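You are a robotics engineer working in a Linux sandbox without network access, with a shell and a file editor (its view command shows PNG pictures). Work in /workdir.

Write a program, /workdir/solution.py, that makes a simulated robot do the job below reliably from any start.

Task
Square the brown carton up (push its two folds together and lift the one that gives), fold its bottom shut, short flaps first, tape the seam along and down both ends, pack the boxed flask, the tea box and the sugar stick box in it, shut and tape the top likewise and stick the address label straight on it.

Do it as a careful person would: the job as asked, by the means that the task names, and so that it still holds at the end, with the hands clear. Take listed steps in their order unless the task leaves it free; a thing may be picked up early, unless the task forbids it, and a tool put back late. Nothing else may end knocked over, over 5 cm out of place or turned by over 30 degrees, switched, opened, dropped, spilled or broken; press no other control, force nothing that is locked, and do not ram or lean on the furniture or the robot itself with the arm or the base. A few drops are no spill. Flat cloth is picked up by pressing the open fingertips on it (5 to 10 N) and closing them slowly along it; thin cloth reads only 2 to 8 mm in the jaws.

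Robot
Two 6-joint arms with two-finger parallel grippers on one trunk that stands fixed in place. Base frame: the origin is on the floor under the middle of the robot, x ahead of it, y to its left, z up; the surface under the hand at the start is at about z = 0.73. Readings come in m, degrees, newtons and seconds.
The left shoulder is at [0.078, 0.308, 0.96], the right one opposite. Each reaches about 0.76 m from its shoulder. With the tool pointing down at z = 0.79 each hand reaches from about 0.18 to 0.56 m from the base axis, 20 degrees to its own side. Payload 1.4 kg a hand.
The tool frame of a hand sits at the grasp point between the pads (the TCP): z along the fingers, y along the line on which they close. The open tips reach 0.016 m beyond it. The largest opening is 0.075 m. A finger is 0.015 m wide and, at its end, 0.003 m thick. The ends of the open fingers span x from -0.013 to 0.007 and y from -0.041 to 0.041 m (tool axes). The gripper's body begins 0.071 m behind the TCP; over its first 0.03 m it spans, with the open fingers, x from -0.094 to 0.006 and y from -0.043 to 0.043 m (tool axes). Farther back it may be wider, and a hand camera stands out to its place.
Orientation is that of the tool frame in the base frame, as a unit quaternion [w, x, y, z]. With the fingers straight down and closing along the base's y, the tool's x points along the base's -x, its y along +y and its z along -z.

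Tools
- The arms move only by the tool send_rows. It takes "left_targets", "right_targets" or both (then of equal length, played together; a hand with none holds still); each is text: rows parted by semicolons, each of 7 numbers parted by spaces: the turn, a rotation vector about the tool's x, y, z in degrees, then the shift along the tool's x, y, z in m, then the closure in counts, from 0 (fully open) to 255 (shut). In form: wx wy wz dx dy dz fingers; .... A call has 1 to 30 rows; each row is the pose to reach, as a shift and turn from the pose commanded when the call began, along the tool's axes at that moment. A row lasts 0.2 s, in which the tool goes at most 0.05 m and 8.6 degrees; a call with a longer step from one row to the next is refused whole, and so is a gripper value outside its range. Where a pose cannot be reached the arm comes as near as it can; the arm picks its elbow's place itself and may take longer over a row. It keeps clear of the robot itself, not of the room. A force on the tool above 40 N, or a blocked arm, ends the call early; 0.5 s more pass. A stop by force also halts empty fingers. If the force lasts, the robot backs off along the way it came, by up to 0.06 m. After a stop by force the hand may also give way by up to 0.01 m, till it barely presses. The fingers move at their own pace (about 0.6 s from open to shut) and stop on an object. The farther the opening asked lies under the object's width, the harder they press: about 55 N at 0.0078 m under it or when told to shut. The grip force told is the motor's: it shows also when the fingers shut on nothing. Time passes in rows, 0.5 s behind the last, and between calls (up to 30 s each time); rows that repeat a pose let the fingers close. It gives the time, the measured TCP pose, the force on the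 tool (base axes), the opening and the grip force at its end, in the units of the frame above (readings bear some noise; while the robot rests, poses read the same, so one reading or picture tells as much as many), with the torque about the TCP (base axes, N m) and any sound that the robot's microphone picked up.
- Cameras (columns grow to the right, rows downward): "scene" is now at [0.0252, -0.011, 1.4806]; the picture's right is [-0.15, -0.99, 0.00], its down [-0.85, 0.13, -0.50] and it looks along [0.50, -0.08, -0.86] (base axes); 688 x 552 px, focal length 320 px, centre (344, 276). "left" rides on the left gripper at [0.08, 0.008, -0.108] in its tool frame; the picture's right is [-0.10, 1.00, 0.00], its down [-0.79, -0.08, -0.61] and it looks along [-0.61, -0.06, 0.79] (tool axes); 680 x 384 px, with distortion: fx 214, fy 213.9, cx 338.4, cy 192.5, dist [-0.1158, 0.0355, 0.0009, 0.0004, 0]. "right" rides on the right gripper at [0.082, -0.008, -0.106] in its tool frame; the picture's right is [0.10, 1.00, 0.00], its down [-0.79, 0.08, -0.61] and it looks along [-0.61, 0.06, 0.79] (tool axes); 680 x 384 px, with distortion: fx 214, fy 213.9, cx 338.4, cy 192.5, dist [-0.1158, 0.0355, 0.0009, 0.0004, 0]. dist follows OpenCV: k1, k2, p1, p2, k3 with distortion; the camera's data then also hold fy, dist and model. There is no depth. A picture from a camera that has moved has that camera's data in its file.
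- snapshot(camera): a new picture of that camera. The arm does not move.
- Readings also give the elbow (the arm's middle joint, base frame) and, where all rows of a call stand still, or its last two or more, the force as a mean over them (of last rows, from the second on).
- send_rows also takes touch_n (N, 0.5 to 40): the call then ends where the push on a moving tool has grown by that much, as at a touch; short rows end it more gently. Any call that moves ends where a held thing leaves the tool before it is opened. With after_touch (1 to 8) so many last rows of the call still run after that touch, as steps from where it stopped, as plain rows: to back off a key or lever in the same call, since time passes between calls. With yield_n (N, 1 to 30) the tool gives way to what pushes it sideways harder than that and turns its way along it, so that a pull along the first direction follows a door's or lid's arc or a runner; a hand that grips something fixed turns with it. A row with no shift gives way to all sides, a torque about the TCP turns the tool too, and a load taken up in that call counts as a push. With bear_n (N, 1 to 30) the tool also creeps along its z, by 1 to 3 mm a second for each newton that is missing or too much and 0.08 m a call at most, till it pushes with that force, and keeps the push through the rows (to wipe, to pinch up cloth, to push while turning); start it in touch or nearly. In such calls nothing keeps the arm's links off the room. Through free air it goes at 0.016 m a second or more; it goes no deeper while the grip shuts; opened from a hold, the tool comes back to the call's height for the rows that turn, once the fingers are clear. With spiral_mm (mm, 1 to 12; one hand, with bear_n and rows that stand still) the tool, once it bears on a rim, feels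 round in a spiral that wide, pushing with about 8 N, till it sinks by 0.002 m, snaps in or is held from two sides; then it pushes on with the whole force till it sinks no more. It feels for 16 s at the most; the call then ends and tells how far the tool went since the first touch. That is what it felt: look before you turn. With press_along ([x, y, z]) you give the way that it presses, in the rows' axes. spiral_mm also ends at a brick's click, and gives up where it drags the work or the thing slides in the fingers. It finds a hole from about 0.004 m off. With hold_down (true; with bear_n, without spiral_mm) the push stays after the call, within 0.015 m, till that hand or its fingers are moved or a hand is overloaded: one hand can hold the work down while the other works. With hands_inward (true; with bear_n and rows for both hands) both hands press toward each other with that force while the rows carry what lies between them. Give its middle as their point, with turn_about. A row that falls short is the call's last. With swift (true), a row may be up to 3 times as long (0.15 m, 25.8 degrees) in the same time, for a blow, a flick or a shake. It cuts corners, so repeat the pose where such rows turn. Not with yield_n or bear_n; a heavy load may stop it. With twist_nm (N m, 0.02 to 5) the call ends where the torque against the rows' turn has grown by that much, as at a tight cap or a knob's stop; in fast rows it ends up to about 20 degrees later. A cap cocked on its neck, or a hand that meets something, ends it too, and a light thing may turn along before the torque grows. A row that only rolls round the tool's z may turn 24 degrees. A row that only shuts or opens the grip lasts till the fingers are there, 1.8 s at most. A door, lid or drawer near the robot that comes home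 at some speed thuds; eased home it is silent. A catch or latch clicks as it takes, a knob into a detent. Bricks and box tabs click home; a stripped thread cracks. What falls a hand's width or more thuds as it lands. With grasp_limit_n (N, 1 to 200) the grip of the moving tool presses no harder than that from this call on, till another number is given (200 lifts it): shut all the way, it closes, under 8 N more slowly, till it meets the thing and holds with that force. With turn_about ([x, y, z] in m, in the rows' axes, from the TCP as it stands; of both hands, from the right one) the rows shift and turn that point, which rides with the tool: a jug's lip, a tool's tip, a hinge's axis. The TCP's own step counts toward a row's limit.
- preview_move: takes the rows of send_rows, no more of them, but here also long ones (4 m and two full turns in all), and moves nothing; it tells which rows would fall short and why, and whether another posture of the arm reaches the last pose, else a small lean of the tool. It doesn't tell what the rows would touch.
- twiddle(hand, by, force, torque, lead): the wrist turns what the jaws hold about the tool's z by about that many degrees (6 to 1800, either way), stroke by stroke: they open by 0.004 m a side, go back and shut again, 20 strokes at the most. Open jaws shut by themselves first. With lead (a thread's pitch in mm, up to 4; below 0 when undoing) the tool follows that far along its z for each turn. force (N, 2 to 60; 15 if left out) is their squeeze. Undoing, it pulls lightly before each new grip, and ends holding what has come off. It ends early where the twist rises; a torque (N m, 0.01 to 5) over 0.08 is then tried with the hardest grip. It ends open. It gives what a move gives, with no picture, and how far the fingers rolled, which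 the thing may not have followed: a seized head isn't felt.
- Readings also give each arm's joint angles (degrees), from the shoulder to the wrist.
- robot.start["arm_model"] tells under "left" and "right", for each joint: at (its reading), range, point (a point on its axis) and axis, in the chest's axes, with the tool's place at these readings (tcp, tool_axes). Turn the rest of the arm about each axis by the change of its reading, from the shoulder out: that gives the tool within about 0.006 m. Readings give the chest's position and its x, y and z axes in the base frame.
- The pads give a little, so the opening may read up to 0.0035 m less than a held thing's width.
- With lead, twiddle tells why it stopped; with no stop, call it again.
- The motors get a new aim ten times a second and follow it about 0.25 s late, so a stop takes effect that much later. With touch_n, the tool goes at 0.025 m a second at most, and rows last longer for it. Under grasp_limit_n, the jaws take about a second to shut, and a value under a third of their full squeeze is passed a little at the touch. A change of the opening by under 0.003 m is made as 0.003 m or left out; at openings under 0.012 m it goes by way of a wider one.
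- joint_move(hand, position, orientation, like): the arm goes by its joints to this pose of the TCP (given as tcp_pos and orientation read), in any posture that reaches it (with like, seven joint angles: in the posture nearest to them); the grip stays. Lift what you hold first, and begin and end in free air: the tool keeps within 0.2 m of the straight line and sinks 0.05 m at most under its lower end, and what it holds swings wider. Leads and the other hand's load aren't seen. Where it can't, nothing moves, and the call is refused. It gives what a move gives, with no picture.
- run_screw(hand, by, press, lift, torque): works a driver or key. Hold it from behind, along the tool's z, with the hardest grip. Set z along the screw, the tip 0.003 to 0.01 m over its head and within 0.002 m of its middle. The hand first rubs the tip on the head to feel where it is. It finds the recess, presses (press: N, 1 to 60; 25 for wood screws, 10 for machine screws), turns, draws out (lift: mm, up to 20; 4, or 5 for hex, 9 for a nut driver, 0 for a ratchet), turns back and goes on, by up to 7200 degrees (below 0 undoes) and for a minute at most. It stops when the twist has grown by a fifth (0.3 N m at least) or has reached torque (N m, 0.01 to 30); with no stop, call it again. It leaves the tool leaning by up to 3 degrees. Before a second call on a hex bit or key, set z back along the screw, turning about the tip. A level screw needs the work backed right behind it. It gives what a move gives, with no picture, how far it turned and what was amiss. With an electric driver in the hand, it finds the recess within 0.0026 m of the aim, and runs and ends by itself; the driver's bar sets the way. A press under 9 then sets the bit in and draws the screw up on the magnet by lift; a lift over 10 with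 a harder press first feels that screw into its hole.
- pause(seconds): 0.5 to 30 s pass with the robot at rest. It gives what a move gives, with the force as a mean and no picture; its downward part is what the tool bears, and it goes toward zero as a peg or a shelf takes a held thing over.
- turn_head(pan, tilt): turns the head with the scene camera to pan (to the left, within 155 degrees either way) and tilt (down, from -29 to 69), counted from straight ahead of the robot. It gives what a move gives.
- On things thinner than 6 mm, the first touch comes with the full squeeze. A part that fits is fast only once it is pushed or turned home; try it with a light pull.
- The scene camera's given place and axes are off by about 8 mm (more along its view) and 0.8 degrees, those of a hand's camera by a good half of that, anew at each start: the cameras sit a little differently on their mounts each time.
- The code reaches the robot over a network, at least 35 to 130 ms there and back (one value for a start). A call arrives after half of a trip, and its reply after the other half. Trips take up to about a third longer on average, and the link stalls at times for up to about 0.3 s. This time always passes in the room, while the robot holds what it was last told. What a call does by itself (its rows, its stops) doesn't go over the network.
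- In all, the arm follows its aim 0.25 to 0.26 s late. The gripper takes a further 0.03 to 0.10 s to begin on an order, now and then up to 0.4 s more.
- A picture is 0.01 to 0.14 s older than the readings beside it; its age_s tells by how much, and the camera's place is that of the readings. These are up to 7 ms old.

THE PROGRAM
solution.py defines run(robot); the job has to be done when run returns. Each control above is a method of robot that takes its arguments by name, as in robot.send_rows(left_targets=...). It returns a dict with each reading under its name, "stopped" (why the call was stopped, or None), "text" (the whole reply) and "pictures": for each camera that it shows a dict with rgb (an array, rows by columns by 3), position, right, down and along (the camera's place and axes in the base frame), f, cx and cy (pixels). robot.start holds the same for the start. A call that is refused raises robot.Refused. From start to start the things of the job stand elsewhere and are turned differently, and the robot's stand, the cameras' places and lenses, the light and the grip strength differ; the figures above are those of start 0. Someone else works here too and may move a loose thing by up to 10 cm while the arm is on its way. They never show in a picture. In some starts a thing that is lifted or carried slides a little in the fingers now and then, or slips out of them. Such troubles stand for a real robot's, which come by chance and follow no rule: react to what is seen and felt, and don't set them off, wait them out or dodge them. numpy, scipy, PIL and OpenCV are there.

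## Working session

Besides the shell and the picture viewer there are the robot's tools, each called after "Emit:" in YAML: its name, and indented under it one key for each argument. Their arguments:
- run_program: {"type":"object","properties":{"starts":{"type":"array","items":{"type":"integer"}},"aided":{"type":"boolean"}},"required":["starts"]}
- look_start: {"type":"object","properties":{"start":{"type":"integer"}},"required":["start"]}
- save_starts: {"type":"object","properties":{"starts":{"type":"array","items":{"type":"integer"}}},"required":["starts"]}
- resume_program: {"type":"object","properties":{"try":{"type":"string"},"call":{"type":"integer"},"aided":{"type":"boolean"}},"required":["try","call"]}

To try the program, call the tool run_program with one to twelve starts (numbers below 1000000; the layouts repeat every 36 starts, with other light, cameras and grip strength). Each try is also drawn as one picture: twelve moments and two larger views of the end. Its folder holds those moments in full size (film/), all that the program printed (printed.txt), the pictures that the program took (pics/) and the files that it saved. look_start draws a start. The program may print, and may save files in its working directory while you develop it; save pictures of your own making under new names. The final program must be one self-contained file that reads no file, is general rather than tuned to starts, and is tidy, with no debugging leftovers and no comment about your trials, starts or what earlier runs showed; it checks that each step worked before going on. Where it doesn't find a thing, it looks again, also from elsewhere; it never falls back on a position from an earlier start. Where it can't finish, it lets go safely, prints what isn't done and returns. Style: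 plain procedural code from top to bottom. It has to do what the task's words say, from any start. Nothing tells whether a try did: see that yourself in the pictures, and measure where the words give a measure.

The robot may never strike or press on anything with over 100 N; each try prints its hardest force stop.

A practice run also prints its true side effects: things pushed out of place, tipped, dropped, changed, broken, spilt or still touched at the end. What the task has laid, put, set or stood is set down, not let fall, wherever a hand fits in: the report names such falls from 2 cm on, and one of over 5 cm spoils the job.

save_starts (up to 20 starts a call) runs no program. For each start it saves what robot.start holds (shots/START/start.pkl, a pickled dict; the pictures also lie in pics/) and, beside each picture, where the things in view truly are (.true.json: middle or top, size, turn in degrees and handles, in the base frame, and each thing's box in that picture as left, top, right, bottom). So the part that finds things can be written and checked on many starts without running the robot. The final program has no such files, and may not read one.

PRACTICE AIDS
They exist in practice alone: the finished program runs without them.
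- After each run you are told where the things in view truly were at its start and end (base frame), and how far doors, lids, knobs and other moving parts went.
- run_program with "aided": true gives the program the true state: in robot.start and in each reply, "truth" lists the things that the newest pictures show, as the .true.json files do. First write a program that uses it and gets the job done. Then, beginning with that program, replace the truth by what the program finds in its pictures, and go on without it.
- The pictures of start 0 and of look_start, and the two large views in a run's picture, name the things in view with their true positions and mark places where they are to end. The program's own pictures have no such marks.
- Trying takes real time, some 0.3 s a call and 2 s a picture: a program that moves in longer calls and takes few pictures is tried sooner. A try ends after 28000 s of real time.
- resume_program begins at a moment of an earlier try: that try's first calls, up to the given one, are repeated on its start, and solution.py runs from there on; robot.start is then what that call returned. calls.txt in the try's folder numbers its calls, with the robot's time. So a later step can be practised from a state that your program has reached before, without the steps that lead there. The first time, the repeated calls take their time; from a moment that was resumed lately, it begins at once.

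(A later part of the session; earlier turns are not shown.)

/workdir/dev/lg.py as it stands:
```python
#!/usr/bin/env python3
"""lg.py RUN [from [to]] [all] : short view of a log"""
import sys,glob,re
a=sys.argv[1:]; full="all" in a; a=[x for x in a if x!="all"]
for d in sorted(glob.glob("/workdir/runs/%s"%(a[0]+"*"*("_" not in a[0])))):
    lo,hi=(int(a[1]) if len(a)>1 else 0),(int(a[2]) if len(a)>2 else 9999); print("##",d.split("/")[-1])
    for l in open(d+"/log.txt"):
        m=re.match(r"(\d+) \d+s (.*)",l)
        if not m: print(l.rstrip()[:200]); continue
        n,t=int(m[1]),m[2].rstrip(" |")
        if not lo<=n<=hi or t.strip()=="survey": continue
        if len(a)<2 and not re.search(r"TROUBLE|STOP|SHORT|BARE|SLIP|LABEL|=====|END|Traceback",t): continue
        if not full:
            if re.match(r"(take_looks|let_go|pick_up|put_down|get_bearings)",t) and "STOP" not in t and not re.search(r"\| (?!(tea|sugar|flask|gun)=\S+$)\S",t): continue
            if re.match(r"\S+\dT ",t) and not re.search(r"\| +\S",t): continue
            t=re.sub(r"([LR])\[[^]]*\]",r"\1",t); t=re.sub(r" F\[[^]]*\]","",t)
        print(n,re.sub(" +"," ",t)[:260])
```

Emit:
run_program:
  starts: [38,51]
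  aided: true

```text
start 38: the program ran to its end; ended at 272 s after 161 calls; force stops 1, the hardest at 40 N; side effects: none; picture: runs/119_start38/film.png
truly, at the start (base frame, m): boxed flask middle [0.399, 0.099, 0.757], turned 90.0 degrees; brown carton inside top [0.493, -0.215, 0.818], turned -90.0 degrees; tea box middle [0.518, 0.171, 0.751], turned 33.0 degrees; sugar stick box middle [0.548, -0.028, 0.747], turned 0.0 degrees; address label middle [0.663, 0.06, 0.805], turned -90.0 degrees; brown carton left bottom flap middle [0.448, -0.18, 0.739], turned to 0.0 degrees (shut 90.0, open 0.0); brown carton front bottom flap middle [0.444, -0.215, 0.732], turned to 0.0 degrees (shut 90.0, open 0.0); brown carton left wall middle [0.538, -0.18, 0.739], turned to 2.0 degrees (shut 90.0, open 0.0); brown carton back bottom flap middle [0.444, -0.385, 0.742], turned to 0.0 degrees (shut 90.0, open 0.0); brown carton back wall middle [0.538, -0.385, 0.742], turned to 178.0 degrees (shut 90.0, open 0.0); brown carton left top flap middle [0.628, -0.18, 0.739], turned to 0.0 degrees (shut 90.0, open 0.0)
truly, at the end (base frame, m): brown carton middle [0.538, -0.215, 0.732], turned -90.0 degrees; boxed flask middle [0.517, 0.251, 0.815], turned 91.0 degrees; brown carton inside top [0.493, -0.215, 0.818], turned -90.0 degrees; tea box middle [0.406, 0.115, 0.751], turned 24.0 degrees; sugar stick box middle [0.548, -0.028, 0.747], turned 0.0 degrees; address label middle [0.663, 0.06, 0.805], turned -90.0 degrees; brown carton right bottom flap middle [0.448, -0.42, 0.735], turned to -0.0 degrees (shut 90.0, open 0.0); brown carton back bottom flap middle [0.444, -0.385, 0.742], turned to 0.0 degrees (shut 90.0, open 0.0)
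truly, parts that move: brown carton left bottom flap turns from 90 (shut) to 0 (open) degrees: 0 at the start, 0 to 0 on the way, 0 at the end; brown carton front bottom flap turns from 90 (shut) to 0 (open) degrees: 0 at the start, 0 to 0 on the way, 0 at the end; brown carton left wall turns from 90 (shut) to 0 (open) degrees: 2 at the start, 2 to 2 on the way, 2 at the end; brown carton back bottom flap turns from 90 (shut) to 0 (open) degrees: 0 at the start, 0 to 0 on the way, 0 at the end; brown carton back wall turns from 90 (shut) to 0 (open) degrees: 178 at the start, 178 to 178 on the way, 178 at the end; brown carton left top flap turns from 90 (shut) to 0 (open) degrees: 0 at the start, 0 to 0 on the way, 0 at the end; brown carton front top flap turns from 90 (shut) to 0 (open) degrees: 0 at the start, 0 to 0 on the way, 0 at the end; brown carton back top flap turns from 90 (shut) to 0 (open) degrees: 0 at the start, 0 to 0 on the way, 0 at the end

start 51: the program ran to its end; ended at 261 s after 160 calls; force stops 1, the hardest at 40 N; side effects: wp flask on the floor; tea box was let fall 3 cm into its place; picture: runs/119_start51/film.png
truly, at the start (base frame, m): brown carton middle [0.449, -0.279, 0.732], turned -81.0 degrees; boxed flask middle [0.358, 0.031, 0.757], turned -94.0 degrees; brown carton inside top [0.405, -0.286, 0.818], turned -81.0 degrees; tea box middle [0.484, 0.11, 0.751], turned -26.0 degrees; sugar stick box middle [0.523, -0.069, 0.747], turned 8.0 degrees; address label middle [0.62, 0.083, 0.805], turned -96.0 degrees; brown carton left bottom flap middle [0.355, -0.258, 0.739], turned to 0.0 degrees (shut 90.0, open 0.0); brown carton front bottom flap middle [0.357, -0.293, 0.732], turned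 to 0.0 degrees (shut 90.0, open 0.0); brown carton left wall middle [0.444, -0.244, 0.739], turned to 2.0 degrees (shut 90.0, open 0.0); brown carton back bottom flap middle [0.382, -0.461, 0.742], turned to 0.0 degrees (shut 90.0, open 0.0); brown carton back wall middle [0.475, -0.447, 0.742], turned to 178.0 degrees (shut 90.0, open 0.0); brown carton left top flap middle [0.533, -0.231, 0.739], turned to 0.0 degrees (shut 90.0, open 0.0); brown carton front top flap middle [0.542, -0.265, 0.732], turned to 0.0 degrees (shut 90.0, open 0.0); brown carton back top flap middle [0.568, -0.433, 0.742], turned to 0.0 degrees (shut 90.0, open 0.0)
truly, at the end (base frame, m): brown carton middle [0.449, -0.279, 0.732], turned -81.0 degrees; boxed flask middle [0.708, 0.74, 0.027], turned 100.0 degrees; brown carton inside top [0.405, -0.286, 0.818], turned -81.0 degrees; tea box middle [0.508, 0.098, 0.751], turned -26.0 degrees; sugar stick box middle [0.523, -0.069, 0.747], turned 8.0 degrees; address label middle [0.621, 0.083, 0.805], turned -96.0 degrees; brown carton back bottom flap middle [0.382, -0.461, 0.742], turned to 0.0 degrees (shut 90.0, open 0.0); brown carton right bottom flap middle [0.391, -0.495, 0.735], turned to -0.0 degrees (shut 90.0, open 0.0); brown carton back wall middle [0.475, -0.447, 0.742], turned to 178.0 degrees (shut 90.0, open 0.0); brown carton front bottom flap middle [0.357, -0.293, 0.732], turned to 0.0 degrees (shut 90.0, open 0.0); brown carton left bottom flap middle [0.355, -0.258, 0.739], turned to 0.0 degrees (shut 90.0, open 0.0)
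truly, parts that move: brown carton left bottom flap turns from 90 (shut) to 0 (open) degrees: 0 at the start, 0 to 0 on the way, 0 at the end; brown carton front bottom flap turns from 90 (shut) to 0 (open) degrees: 0 at the start, 0 to 0 on the way, 0 at the end; brown carton left wall turns from 90 (shut) to 0 (open) degrees: 2 at the start, 2 to 2 on the way, 2 at the end; brown carton back bottom flap turns from 90 (shut) to 0 (open) degrees: 0 at the start, 0 to 0 on the way, 0 at the end; brown carton back wall turns from 90 (shut) to 0 (open) degrees: 178 at the start, 178 to 178 on the way, 178 at the end; brown carton left top flap turns from 90 (shut) to 0 (open) degrees: 0 at the start, 0 to 0 on the way, 0 at the end; brown carton front top flap turns from 90 (shut) to 0 (open) degrees: 0 at the start, 0 to 0 on the way, 0 at the end; brown carton back top flap turns from 90 (shut) to 0 (open) degrees: 0 at the start, 0 to 0 on the way, 0 at the end
```

```bash
cd /workdir && for s in 38 51; do echo "## $s"; sed -n '/===== drill/,$p' runs/119_start$s/log.txt | grep "TROUBLE\|STOP\|SHORT\|TIPPED\|=====\|Traceback" | cut -d' ' -f1,3- | cut -c1-190 | head -40; done
```

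```text
## 38
30 ===== drill flask real 46s
61 TROUBLE FORCED 
63 pick_up:1056T |L[568,299,846] e[0,0,0] r0 F[3,0,1] o74.9 | flask=[510,253,816,105,90]  STOP stopped in row 15 (left hand): the force on the tool passed its limit at 40 N (the readings are
64 TROUBLE drill stopped in row 15 (left hand): the force on the tool passed its limit at 40 N (the readings are from after the stop); the commanded pose is now the measured one
72   survey  [flask 0.79 [559,285] 25 err [49,29] -79] [flask 0.78 [506,260] 25 TIPPED err [-4,4] -79] 
76 TROUBLE pick_up:1071 the fingers don't get down beside the flask
77 TROUBLE drill the fingers don't get down beside the flask
84   survey  [flask 0.75 [564,280] 23 err [51,30] -76] [flask 0.77 [511,250] 11 TIPPED err [-2,0] -88] 
88 TROUBLE pick_up:1071 the fingers don't get down beside the flask
89 TROUBLE drill the fingers don't get down beside the flask
96   survey  [flask 0.64 [569,275] 18 err [52,24] -73] [flask 0.79 [515,251] 3 TIPPED err [-2,0] -88] 
96 TROUBLE pick_up:1063 the flask was moved
97 TROUBLE drill the flask was moved
97 ===== drill tea real 155s
128 TROUBLE FORCED 
129   survey  [tea 0.65 [454,146] 19 err [33,11] 86] [tea 0.81 [419,135] 23 TIPPED err [-2,0] -90] 
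133   survey  [tea 0.81 [419,135] 23 err [-2,0] -90] [tea 0.65 [454,145] 20 TIPPED err [33,10] 87] 
161 TROUBLE none,recovered
## 51
30 ===== drill flask real 42s
61 TROUBLE FORCED 
66   survey  [flask 0.77 [532,244] 25 err [49,28] 5] [flask 0.79 [482,219] 21 TIPPED err [-1,3] 1] 
70 TROUBLE pick_up:1071 the fingers don't get down beside the flask
71 TROUBLE drill the fingers don't get down beside the flask
78   survey  [flask 0.75 [536,244] 23 err [50,28] -77] [flask 0.77 [485,222] 22 TIPPED err [-1,6] -78] 
82 TROUBLE pick_up:1071 the fingers don't get down beside the flask
83 TROUBLE drill the fingers don't get down beside the flask
86   survey  [flask 0.66 [539,247] 20 err [49,29] 18] [flask 0.71 [490,219] 3 TIPPED err [0,1] 1] 
90   survey  [flask 0.68 [539,247] 21 err [49,29] -70] [flask 0.74 [490,219] 2 TIPPED err [0,1] -89] 
93 pick_up:1067 |L[601,257,853] e[0,0,0] r0 F[1,-1,1] o75.1 | flask=[507,218,818,-4,81]  STOP stopped in row 6 (left hand): the force on the tool passed its limit at 40 N (the readings are f
94 TROUBLE drill stopped in row 6 (left hand): the force on the tool passed its limit at 40 N (the readings are from after the stop); the commanded pose is now the measured one
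98   survey  [flask 0.57 [547,245] 14 err [53,25] 21] [flask 0.75 [494,222] -5 TIPPED err [0,2] 2] 
111 TROUBLE drill can't find the flask
111 ===== drill tea real 172s
121 TROUBLE drill can't find the flask
128 pick_up:1078 |L[518,95,840] e[0,0,0] r0 F[0,0,0] o39.7 | tea=[508,98,751,-26,0]  STOP stopped in row 6 (left hand): the held thing left the tool; the commanded pose is now the measured o
129 TROUBLE drill stopped in row 6 (left hand): the held thing left the tool; the commanded pose is now the measured one
138 TROUBLE pick_up:1071 the fingers don't get down beside the tea
139 TROUBLE drill the fingers don't get down beside the tea
147 TROUBLE pick_up:1071 the fingers don't get down beside the tea
148 TROUBLE drill the fingers don't get down beside the tea
156 TROUBLE pick_up:1071 the fingers don't get down beside the tea
157 TROUBLE drill the fingers don't get down beside the tea
```

```bash
cd /workdir && python3 dev/lg.py 119_start51 98 110 all | cut -c1-200; python3 dev/lg.py 119_start51 122 139 all | cut -c1-200; grep -m1 feeder runs/119_start51/log.txt | cut -c1-400
```

```text
## 119_start51
98  survey [flask 0.57 [547,245] 14 err [53,25] 21] [flask 0.75 [494,222] -5 TIPPED err [0,2] 2]
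99 pick_up:1056T |L[474,224,876] e[1,0,1] r0 F[2,0,0] o75.1
100  find [flask 0.57 [469,222] 4 err [-25,2] 11]
101 pick_up:1061T |L[202,558,1019] e[2,-2,-1] r0 F[0,-1,0] o75.1 | flask=[708,740,27,100,90] thud
## 119_start51
123 pick_up:1056T |L[517,96,828] e[1,0,0] r1 F[-2,1,0] o75.1
124  find [tea 0.87 [487,110] -25 err [3,0] 1]
125 pick_up:1065 |L[518,93,811] e[1,-2,3] r0 F[5,-1,-1] o75.1
126 pick_up:1067 |L[516,95,768] e[-1,-1,0] r0 F[0,0,3] o75.1
127 pick_up:1072 |L[516,96,766] e[-2,0,-2] r0 F[-1,-1,0] o51.0
128 pick_up:1078 |L[518,95,840] e[0,0,0] r0 F[0,0,0] o39.7 | tea=[508,98,751,-26,0] STOP stopped in row 6 (left hand): the held thing left the tool; the commanded pose is now the measured one
129 TROUBLE drill stopped in row 6 (left hand): the held thing left the tool; the commanded pose is now the measured one
130 let_go:1142 |L[488,109,909] e[1,-1,1] r0 F[3,-2,0] o54.8
132 stand_back:2361T |L[202,560,1019] e[2,0,-1] r1 F[2,1,2] o74.8
133  survey [tea 0.75 [509,99] 155 err [1,1] 1]
134 pick_up:1056T |L[539,84,829] e[-2,0,1] r0 F[-5,3,-1] o74.8
135  find [tea 0.86 [512,95] -26 err [4,-3] 0]
136 pick_up:1065 |L[541,83,820] e[-1,2,12] r0 F[-5,1,5] o74.8
137 pick_up:1067 |L[543,84,816] e[0,3,48] r3 F[-20,5,26] o74.5
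138 pick_up:1070 |L[542,84,812] e[-1,3,44] r3 F[-21,5,29] o74.5
138 TROUBLE pick_up:1071 the fingers don't get down beside the tea
139 TROUBLE drill the fingers don't get down beside the tea
5 4s   survey  [flask 0.80 [357,32] 86 err [-1,1] -0] [tea 0.75 [485,111] -25 err [1,1] 1] [sugar 0.79 [524,-70] 9 err [1,-1] 1] [flat 0.86 [460,-364] 9] [gun 0.81 [563,-640] 24] [feeder 0.71 [646,80] -5] [leaflet 0.83 [885,-213] -1] 
```

```bash
cd /workdir && sed -n '/^# -* the carton/,/^def calibrate_scene/p' src/2_vision.py; cat src/7_label.py
```

```text
# ---------------------------------------------------------------- the carton

# A standing carton's yaw points to its far long wall; a lying one's along its flaps, from the near ones to the far ones.
RIM = {"bottom up": 0.187, "upright": 0.105}
LYING = {"lying": (0.273, 0.247, 0.177), "on end": (0.193, 0.177, 0.247)}
FLAP = 0.085
OPEN, SHUT = (0, 0, 0, 0), (90, 90, 90, 90)


def carton_parts(form, shear, folds):
    """The walls and the upper flaps (left, near, right, far), which are folded inward by these angles."""
    if form in LYING:
        walls = block((0, 0, LYING[form][2] / 2), LYING[form])
        return [walls + np.outer(walls[:, 2], sin(shear) * Y + (cos(shear) - 1) * Z)]
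    rim = np.array([[x, y + x * sin(shear), RIM[form]] for x, y in ((0.0885, 0.1235), (-0.0885, 0.1235), (-0.0885, -0.1235), (0.0885, -0.1235))])
    parts = [np.vstack([rim, rim * [1, 1, 0]])]
    for a, b, fold in zip(rim, np.roll(rim, -1, axis=0), folds):
        edge = FLAP * (cos(fold) * Z + sin(fold) * np.cross(Z, b - a) / np.linalg.norm(b - a))
        parts.append(np.array([a, b, a + edge, b + edge]))
    return parts


def carton_at(form, place, folds=OPEN):
    size = LYING[form] if form in LYING else (0.177, 0.247, RIM[form] + 0.004 + FLAP * cos(min(*folds, 90)))
    return on_table(*place[0][:2]), place[1], size


def note_carton(form, place, folds=OPEN):
    THINGS["carton"] = carton_at(form, place, folds)
    STATE.update(form=form, folds=np.array(folds, float))


def on_rim(form, place):
    return on_table(*place[0][:2]) + RIM.get(form, 0) * Z, place[1]


def drawings(view):
    """The colours of the leaflet's drawings of cartons; NaN elsewhere."""
    leaflet = outline(view, posed([LEAFLET], *THINGS["leaflet"][0][:2], THINGS["leaflet"][1]))
    return np.where(cv2.dilate(leaflet * (tinted(view, BROWN) > 0), np.ones((5, 5)))[..., None] > 0, view["colour"], np.nan)


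def match_carton(view, form, folds, wide):
    """How well the carton is seen in this form, near where it was or anywhere, and its place, shear and folds."""
    evidence, shears = np.where(np.isnan(STATE["drawings"][..., 0]), tinted(view, BROWN), np.nan), (0, -35, -65) if form == "lying" else (0,)
    guesses = [(*THINGS["carton"][0][:2], THINGS["carton"][1], 0, *folds)] if "carton" in THINGS else []
    if wide:
        guesses += [(*(spot - 0.085 * sin(shear) * heading(yaw + 90)[:2]), yaw, shear, *folds) for shear in shears
                    for yaw in ((-25, 0, 25) if form in LYING else range(-60, 91, 30))
                    for spot in blobs(view, evidence, TABLE + 0.1, 1)]
    if not guesses:
        return 0, form, None
    spread = (0.02, 0.02, 12, 2 if "bottom taped" in DONE else 15 if form == "lying" else 5, 4, 4, 4, 4)
    x, match = locate(view, lambda x: posed(carton_parts(form, x[3], x[4:]), *x[:3]), evidence, guesses, spread)
    x[2] = wrap(x[2], 180) if form in LYING else wrap(x[2] - 30, 180) + 30
    return match, form, x


def accept_carton(match, form, x):
    check(match > 0.65, "the carton isn't seen")
    note_carton(form, (x[:2], x[2]), x[4:])
    STATE["shear"] = x[3]
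    return on_rim(form, THINGS["carton"])


def find_carton(folds=None):
    """Looks for the carton, whose flaps should stand at `folds`, where it should be and then anywhere.
    Returns the middle of its rim (of its footprint while it lies) and its yaw."""
    folds = STATE["folds"] if folds is None else folds
    found = match_carton(look(), STATE["form"], folds, False)
    if found[0] < 0.72:
        found = match_carton(look(), STATE["form"], folds, True)
    return accept_carton(*found)


def confirm_carton():
    """Makes sure that the carton is still where it was when the hands set out, unless the arms hide too much of it."""
    name, view = "flat" if "flat" in THINGS else "carton", look()
    centre, yaw, size = before = THINGS[name]
    if view["hidden"][outline(view, posed([block(size[2] / 2 * Z, size)], *centre[:2], yaw)) > 0].mean() > 0.65:
        return
    if name == "flat":
        match, now, THINGS[name] = find(name, view), THINGS[name], before
    else:
        match, _, x = match_carton(view, STATE["form"], STATE["folds"], False)
        now = x[:2], x[2]
    check(match > 0.55 and apart((centre[:2], yaw), (now[0][:2], now[1])) < 0.02, "the carton was moved")


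def sprung_back():
    """The angles at which the upper flaps stand when they are let go."""
    return np.maximum(0.58 * (STATE["bent"] - 12.6), 0)


def plausible(view, match, form, x):
    """A match of the outline counts less if the top has the wrong shade: a face is bright, an open carton is dark inside."""
    if x is None:
        return 0
    corners = np.vstack(posed(carton_parts(form, x[3], x[4:]), *x[:3]))
    top = outline(view, [corners[corners[:, 2] > corners[:, 2].max() - 0.03]])
    bright = share(view["colour"][..., 2] > -0.3, top)
    expected = 1 if form in LYING else np.interp(x[4:].min(), (10, 45, 80), (0.15, 0.7, 1))
    return match - 0.5 * abs(bright - expected) + 0.02 * (form == STATE["form"])


def recognise_carton():
    """Finds out how the carton stands after it was tipped, or after something went wrong."""
    if STATE["bent"].any():
        forms = [(STATE["form"], sprung_back())] + [(STATE["form"], SHUT)] * (STATE["strips"] > 0)
    elif "bottom taped" in DONE:
        forms = [("upright", OPEN)] + [("bottom up", SHUT), ("on end", OPEN)] * (not DONE & set(BOXES))
    else:
        forms = [("lying", OPEN)] + [("bottom up", OPEN)] * (STATE["form"] != "flat")
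    view = look()
    found = max((match_carton(view, form, folds, True) for form, folds in forms), key=lambda found: plausible(view, *found))
    if STATE["form"] in ("flat", "lying") and find("flat", view) > max(found[0] - 0.05, 0.65):
        THINGS.pop("carton", None)
        STATE["form"] = "flat"
    else:
        accept_carton(*found)
        THINGS.pop("flat", None)
        STATE["sealed"] = STATE["bent"].any() and STATE["folds"].min() > 75


# ---------------------------------------------------------------- calibration

LOOKS = {"left": [((0.30, 0.12, 0.90), (-25, 85, 0)), ((0.42, 0.10, 0.88), (-40, 60, 0)), ((0.40, 0.20, 0.90), (20, 75, 0)),
                  ((0.42, 0.05, 0.90), (-75, 35, 50)), ((0.42, 0.05, 0.90), (-60, 30, -60))],
         "right": [((0.30, -0.30, 0.90), (20, 85, 0)), ((0.42, -0.25, 0.88), (5, 55, 0)), ((0.40, -0.45, 0.90), (30, 70, 0)),
                   ((0.43, -0.28, 0.88), (55, 46, 0)), ((0.42, -0.22, 0.90), (20, 30, -90))]}


def calibrate_scene():
# ---------------------------------------------------------------- the label

def pinching(tip, yaw, pitch, width=0.0):
    R = tool(yaw, pitch, 90)
    return way(tip - R @ [-0.003, 0, 0.016], R, width)


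def at_feeder(label, inward, up=0.0, width=0.0):
    """The left hand's fingertips this far in from the label's free end."""
    centre, yaw = label[:2]
    return pinching(centre + (inward - 0.083) * heading(yaw) + (0.075 + up) * Z, yaw, 23, width)


def on_lid(box, along, up):
    """A point over the middle line of the far long flap."""
    return box[0] + turn(Z, box[1]) @ [0.043, along, 0.004 + up]


def laying(box, along, up, pitch, width=0.0):
    return pinching(on_lid(box, along, up), box[1] - 90, pitch, width)


def dabbing(box, along, up, down=0.0, width=0.0):
    R = tool(box[1], 58)
    return way(on_lid(box, along, up) - R @ [-0.013, 0, 0.016], R, width, -down * Z, on_lid(box, along, up))


def labelling_ease(place, things):
    box, feeder = on_rim("upright", place), THINGS["feeder"]
    pulls = [at_feeder(feeder, 0.015, 0, 0.04), at_feeder(feeder, -0.04, 0, 0.04), at_feeder(feeder, -0.095, 0.08)]
    return min(ease("left", pulls, [carton_at("upright", place, SHUT)]), ease("left", [laying(box, 0.03, 0.065, 12), laying(box, 0.041, 0.006, 26)], things),
               ease("right", [dabbing(box, -0.13, 0.06), dabbing(box, 0.05, 0, 6), dragging(place, (0, 0, 0.109, 0), 0.05)], things))


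def find_label(view, guess, z):
    """The middle and the yaw of a label that lies at the height z, and how well it is seen."""
    light = cv2.morphologyEx(view["colour"][..., 2], cv2.MORPH_CLOSE, np.ones((3, 3)))
    near = outline(view, posed([block((0, 0, z), (0.2, 0.16, 0))], *guess[0][:2], guess[1])) > 0
    paper = np.where(near & (distance(view, NEUTRAL) < 0.15), np.clip(3 * light + 0.3, -1, 1), -1)
    evidence = without_print(np.where(view["hidden"], np.nan, paper), 1)
    x, match = locate(view, lambda x: posed([block((0, 0, z), (0.114, 0.076, 0))], *x), evidence, [(*guess[0][:2], guess[1])], (0.015, 0.015, 10))
    return (on_table(*x[:2]), x[2]), match


def take_label():
    centre, yaw, _ = THINGS["feeder"]
    (centre, yaw), match = find_label(look(), (centre - 0.026 * heading(yaw), yaw), 0.075)
    check(match > 0.5, "the label isn't seen on the feeder")
    feeder = (centre + 0.026 * heading(yaw), yaw)
    travel("left", at_feeder(feeder, -0.04, 0, 0.04))
    move("left", at_feeder(feeder, -0.02, 0, 0.04), speed=0.08)
    trim("left")
    depth = 0.013
    for _ in range(4):
        move("left", at_feeder(feeder, depth, 0, 0.04), speed=0.05)
        move("left", at_feeder(feeder, depth), grasp_limit_n=20)
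        caught = opening("left")
        if 0.00015 < caught < 0.002:
            break
        move("left", *[at_feeder(feeder, depth, 0, 0.04)] * 3)
        depth += -0.006 if caught > 0.002 else 0.005
    check(opening("left") < 0.002, "the label isn't alone in the jaws")
    move("left", *[at_feeder(feeder, *stage) for stage in ((-0.005, 0.005), (-0.035, 0.015), (-0.065, 0.04), (-0.095, 0.08))], speed=0.05)
    ARMS["left"]["held"] = [np.array([[0, 0.015, 0.05, 0.04], [0, 0.03, 0.1, 0.04]])]


def stick_label():
    prepare("feeder")
    box = slide_to(PLAN["label"])
    take_label()
    travel("left", laying(box, 0.03, 0.1, 12))
    travel("right", dabbing(box, -0.13, 0.06))
    move("left", laying(box, 0.03, 0.065, 12), speed=0.06)
    trim("left")
    move("left", *[laying(box, *stage) for stage in ((0.03, 0.047, 12), (0.036, 0.03, 14), (0.04, 0.015, 20), (0.041, 0.006, 26))], speed=0.04)
    move("right", dabbing(box, -0.03, 0.04), dabbing(box, -0.03, 0.01), speed=0.1)
    move("right", dabbing(box, -0.03, 0, 6), speed=0.05)
    ARMS["left"]["held"] = []
    move("left", *[laying(box, 0.041, 0.012, 28, 0.014)] * 2, laying(box, 0.08, 0.014, 28, 0.014), speed=0.04)
    move("left", laying(box, 0.16, 0.06, 28, 0.014), speed=0.1)
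    move("right", dabbing(box, -0.03, 0.015), speed=0.06)
    for along in (0, 0.03, -0.025):
        move("right", *[dabbing(box, along, up, down, 0.05) for up, down in ((0.015, 0), (0, 0), (0, 7), (0, 0), (0.015, 0))], speed=0.06)
    move("right", dabbing(box, -0.025, 0.07, 0, 0.05), speed=0.1)
    rest(*HANDS)
    box = find_carton(SHUT)
    label, match = find_label(look(), (on_lid(box, 0, 0), box[1] - 90), 0.109)
    check(match > 0.5 and abs(wrap(label[1] - box[1] - 90, 180)) < 10, "the label isn't seen straight on the carton")
    DONE.add("label")
```

```bash
cd /workdir && ls && wc -l src/*.py
```

```text
__pycache__
dev
pics
runs
shots
solution.py
src
src_ctx12
src_ctx15
src_ctx16
src_ctx18
src_ctx19
start0
v
   456 src/1_arm.py
   549 src/2_vision.py
   287 src/3_things.py
   267 src/4_erect.py
   452 src/5_close.py
    75 src/6_pack.py
    91 src/7_label.py
   149 src/8_plan.py
    63 src/9_run.py
  2389 total
```

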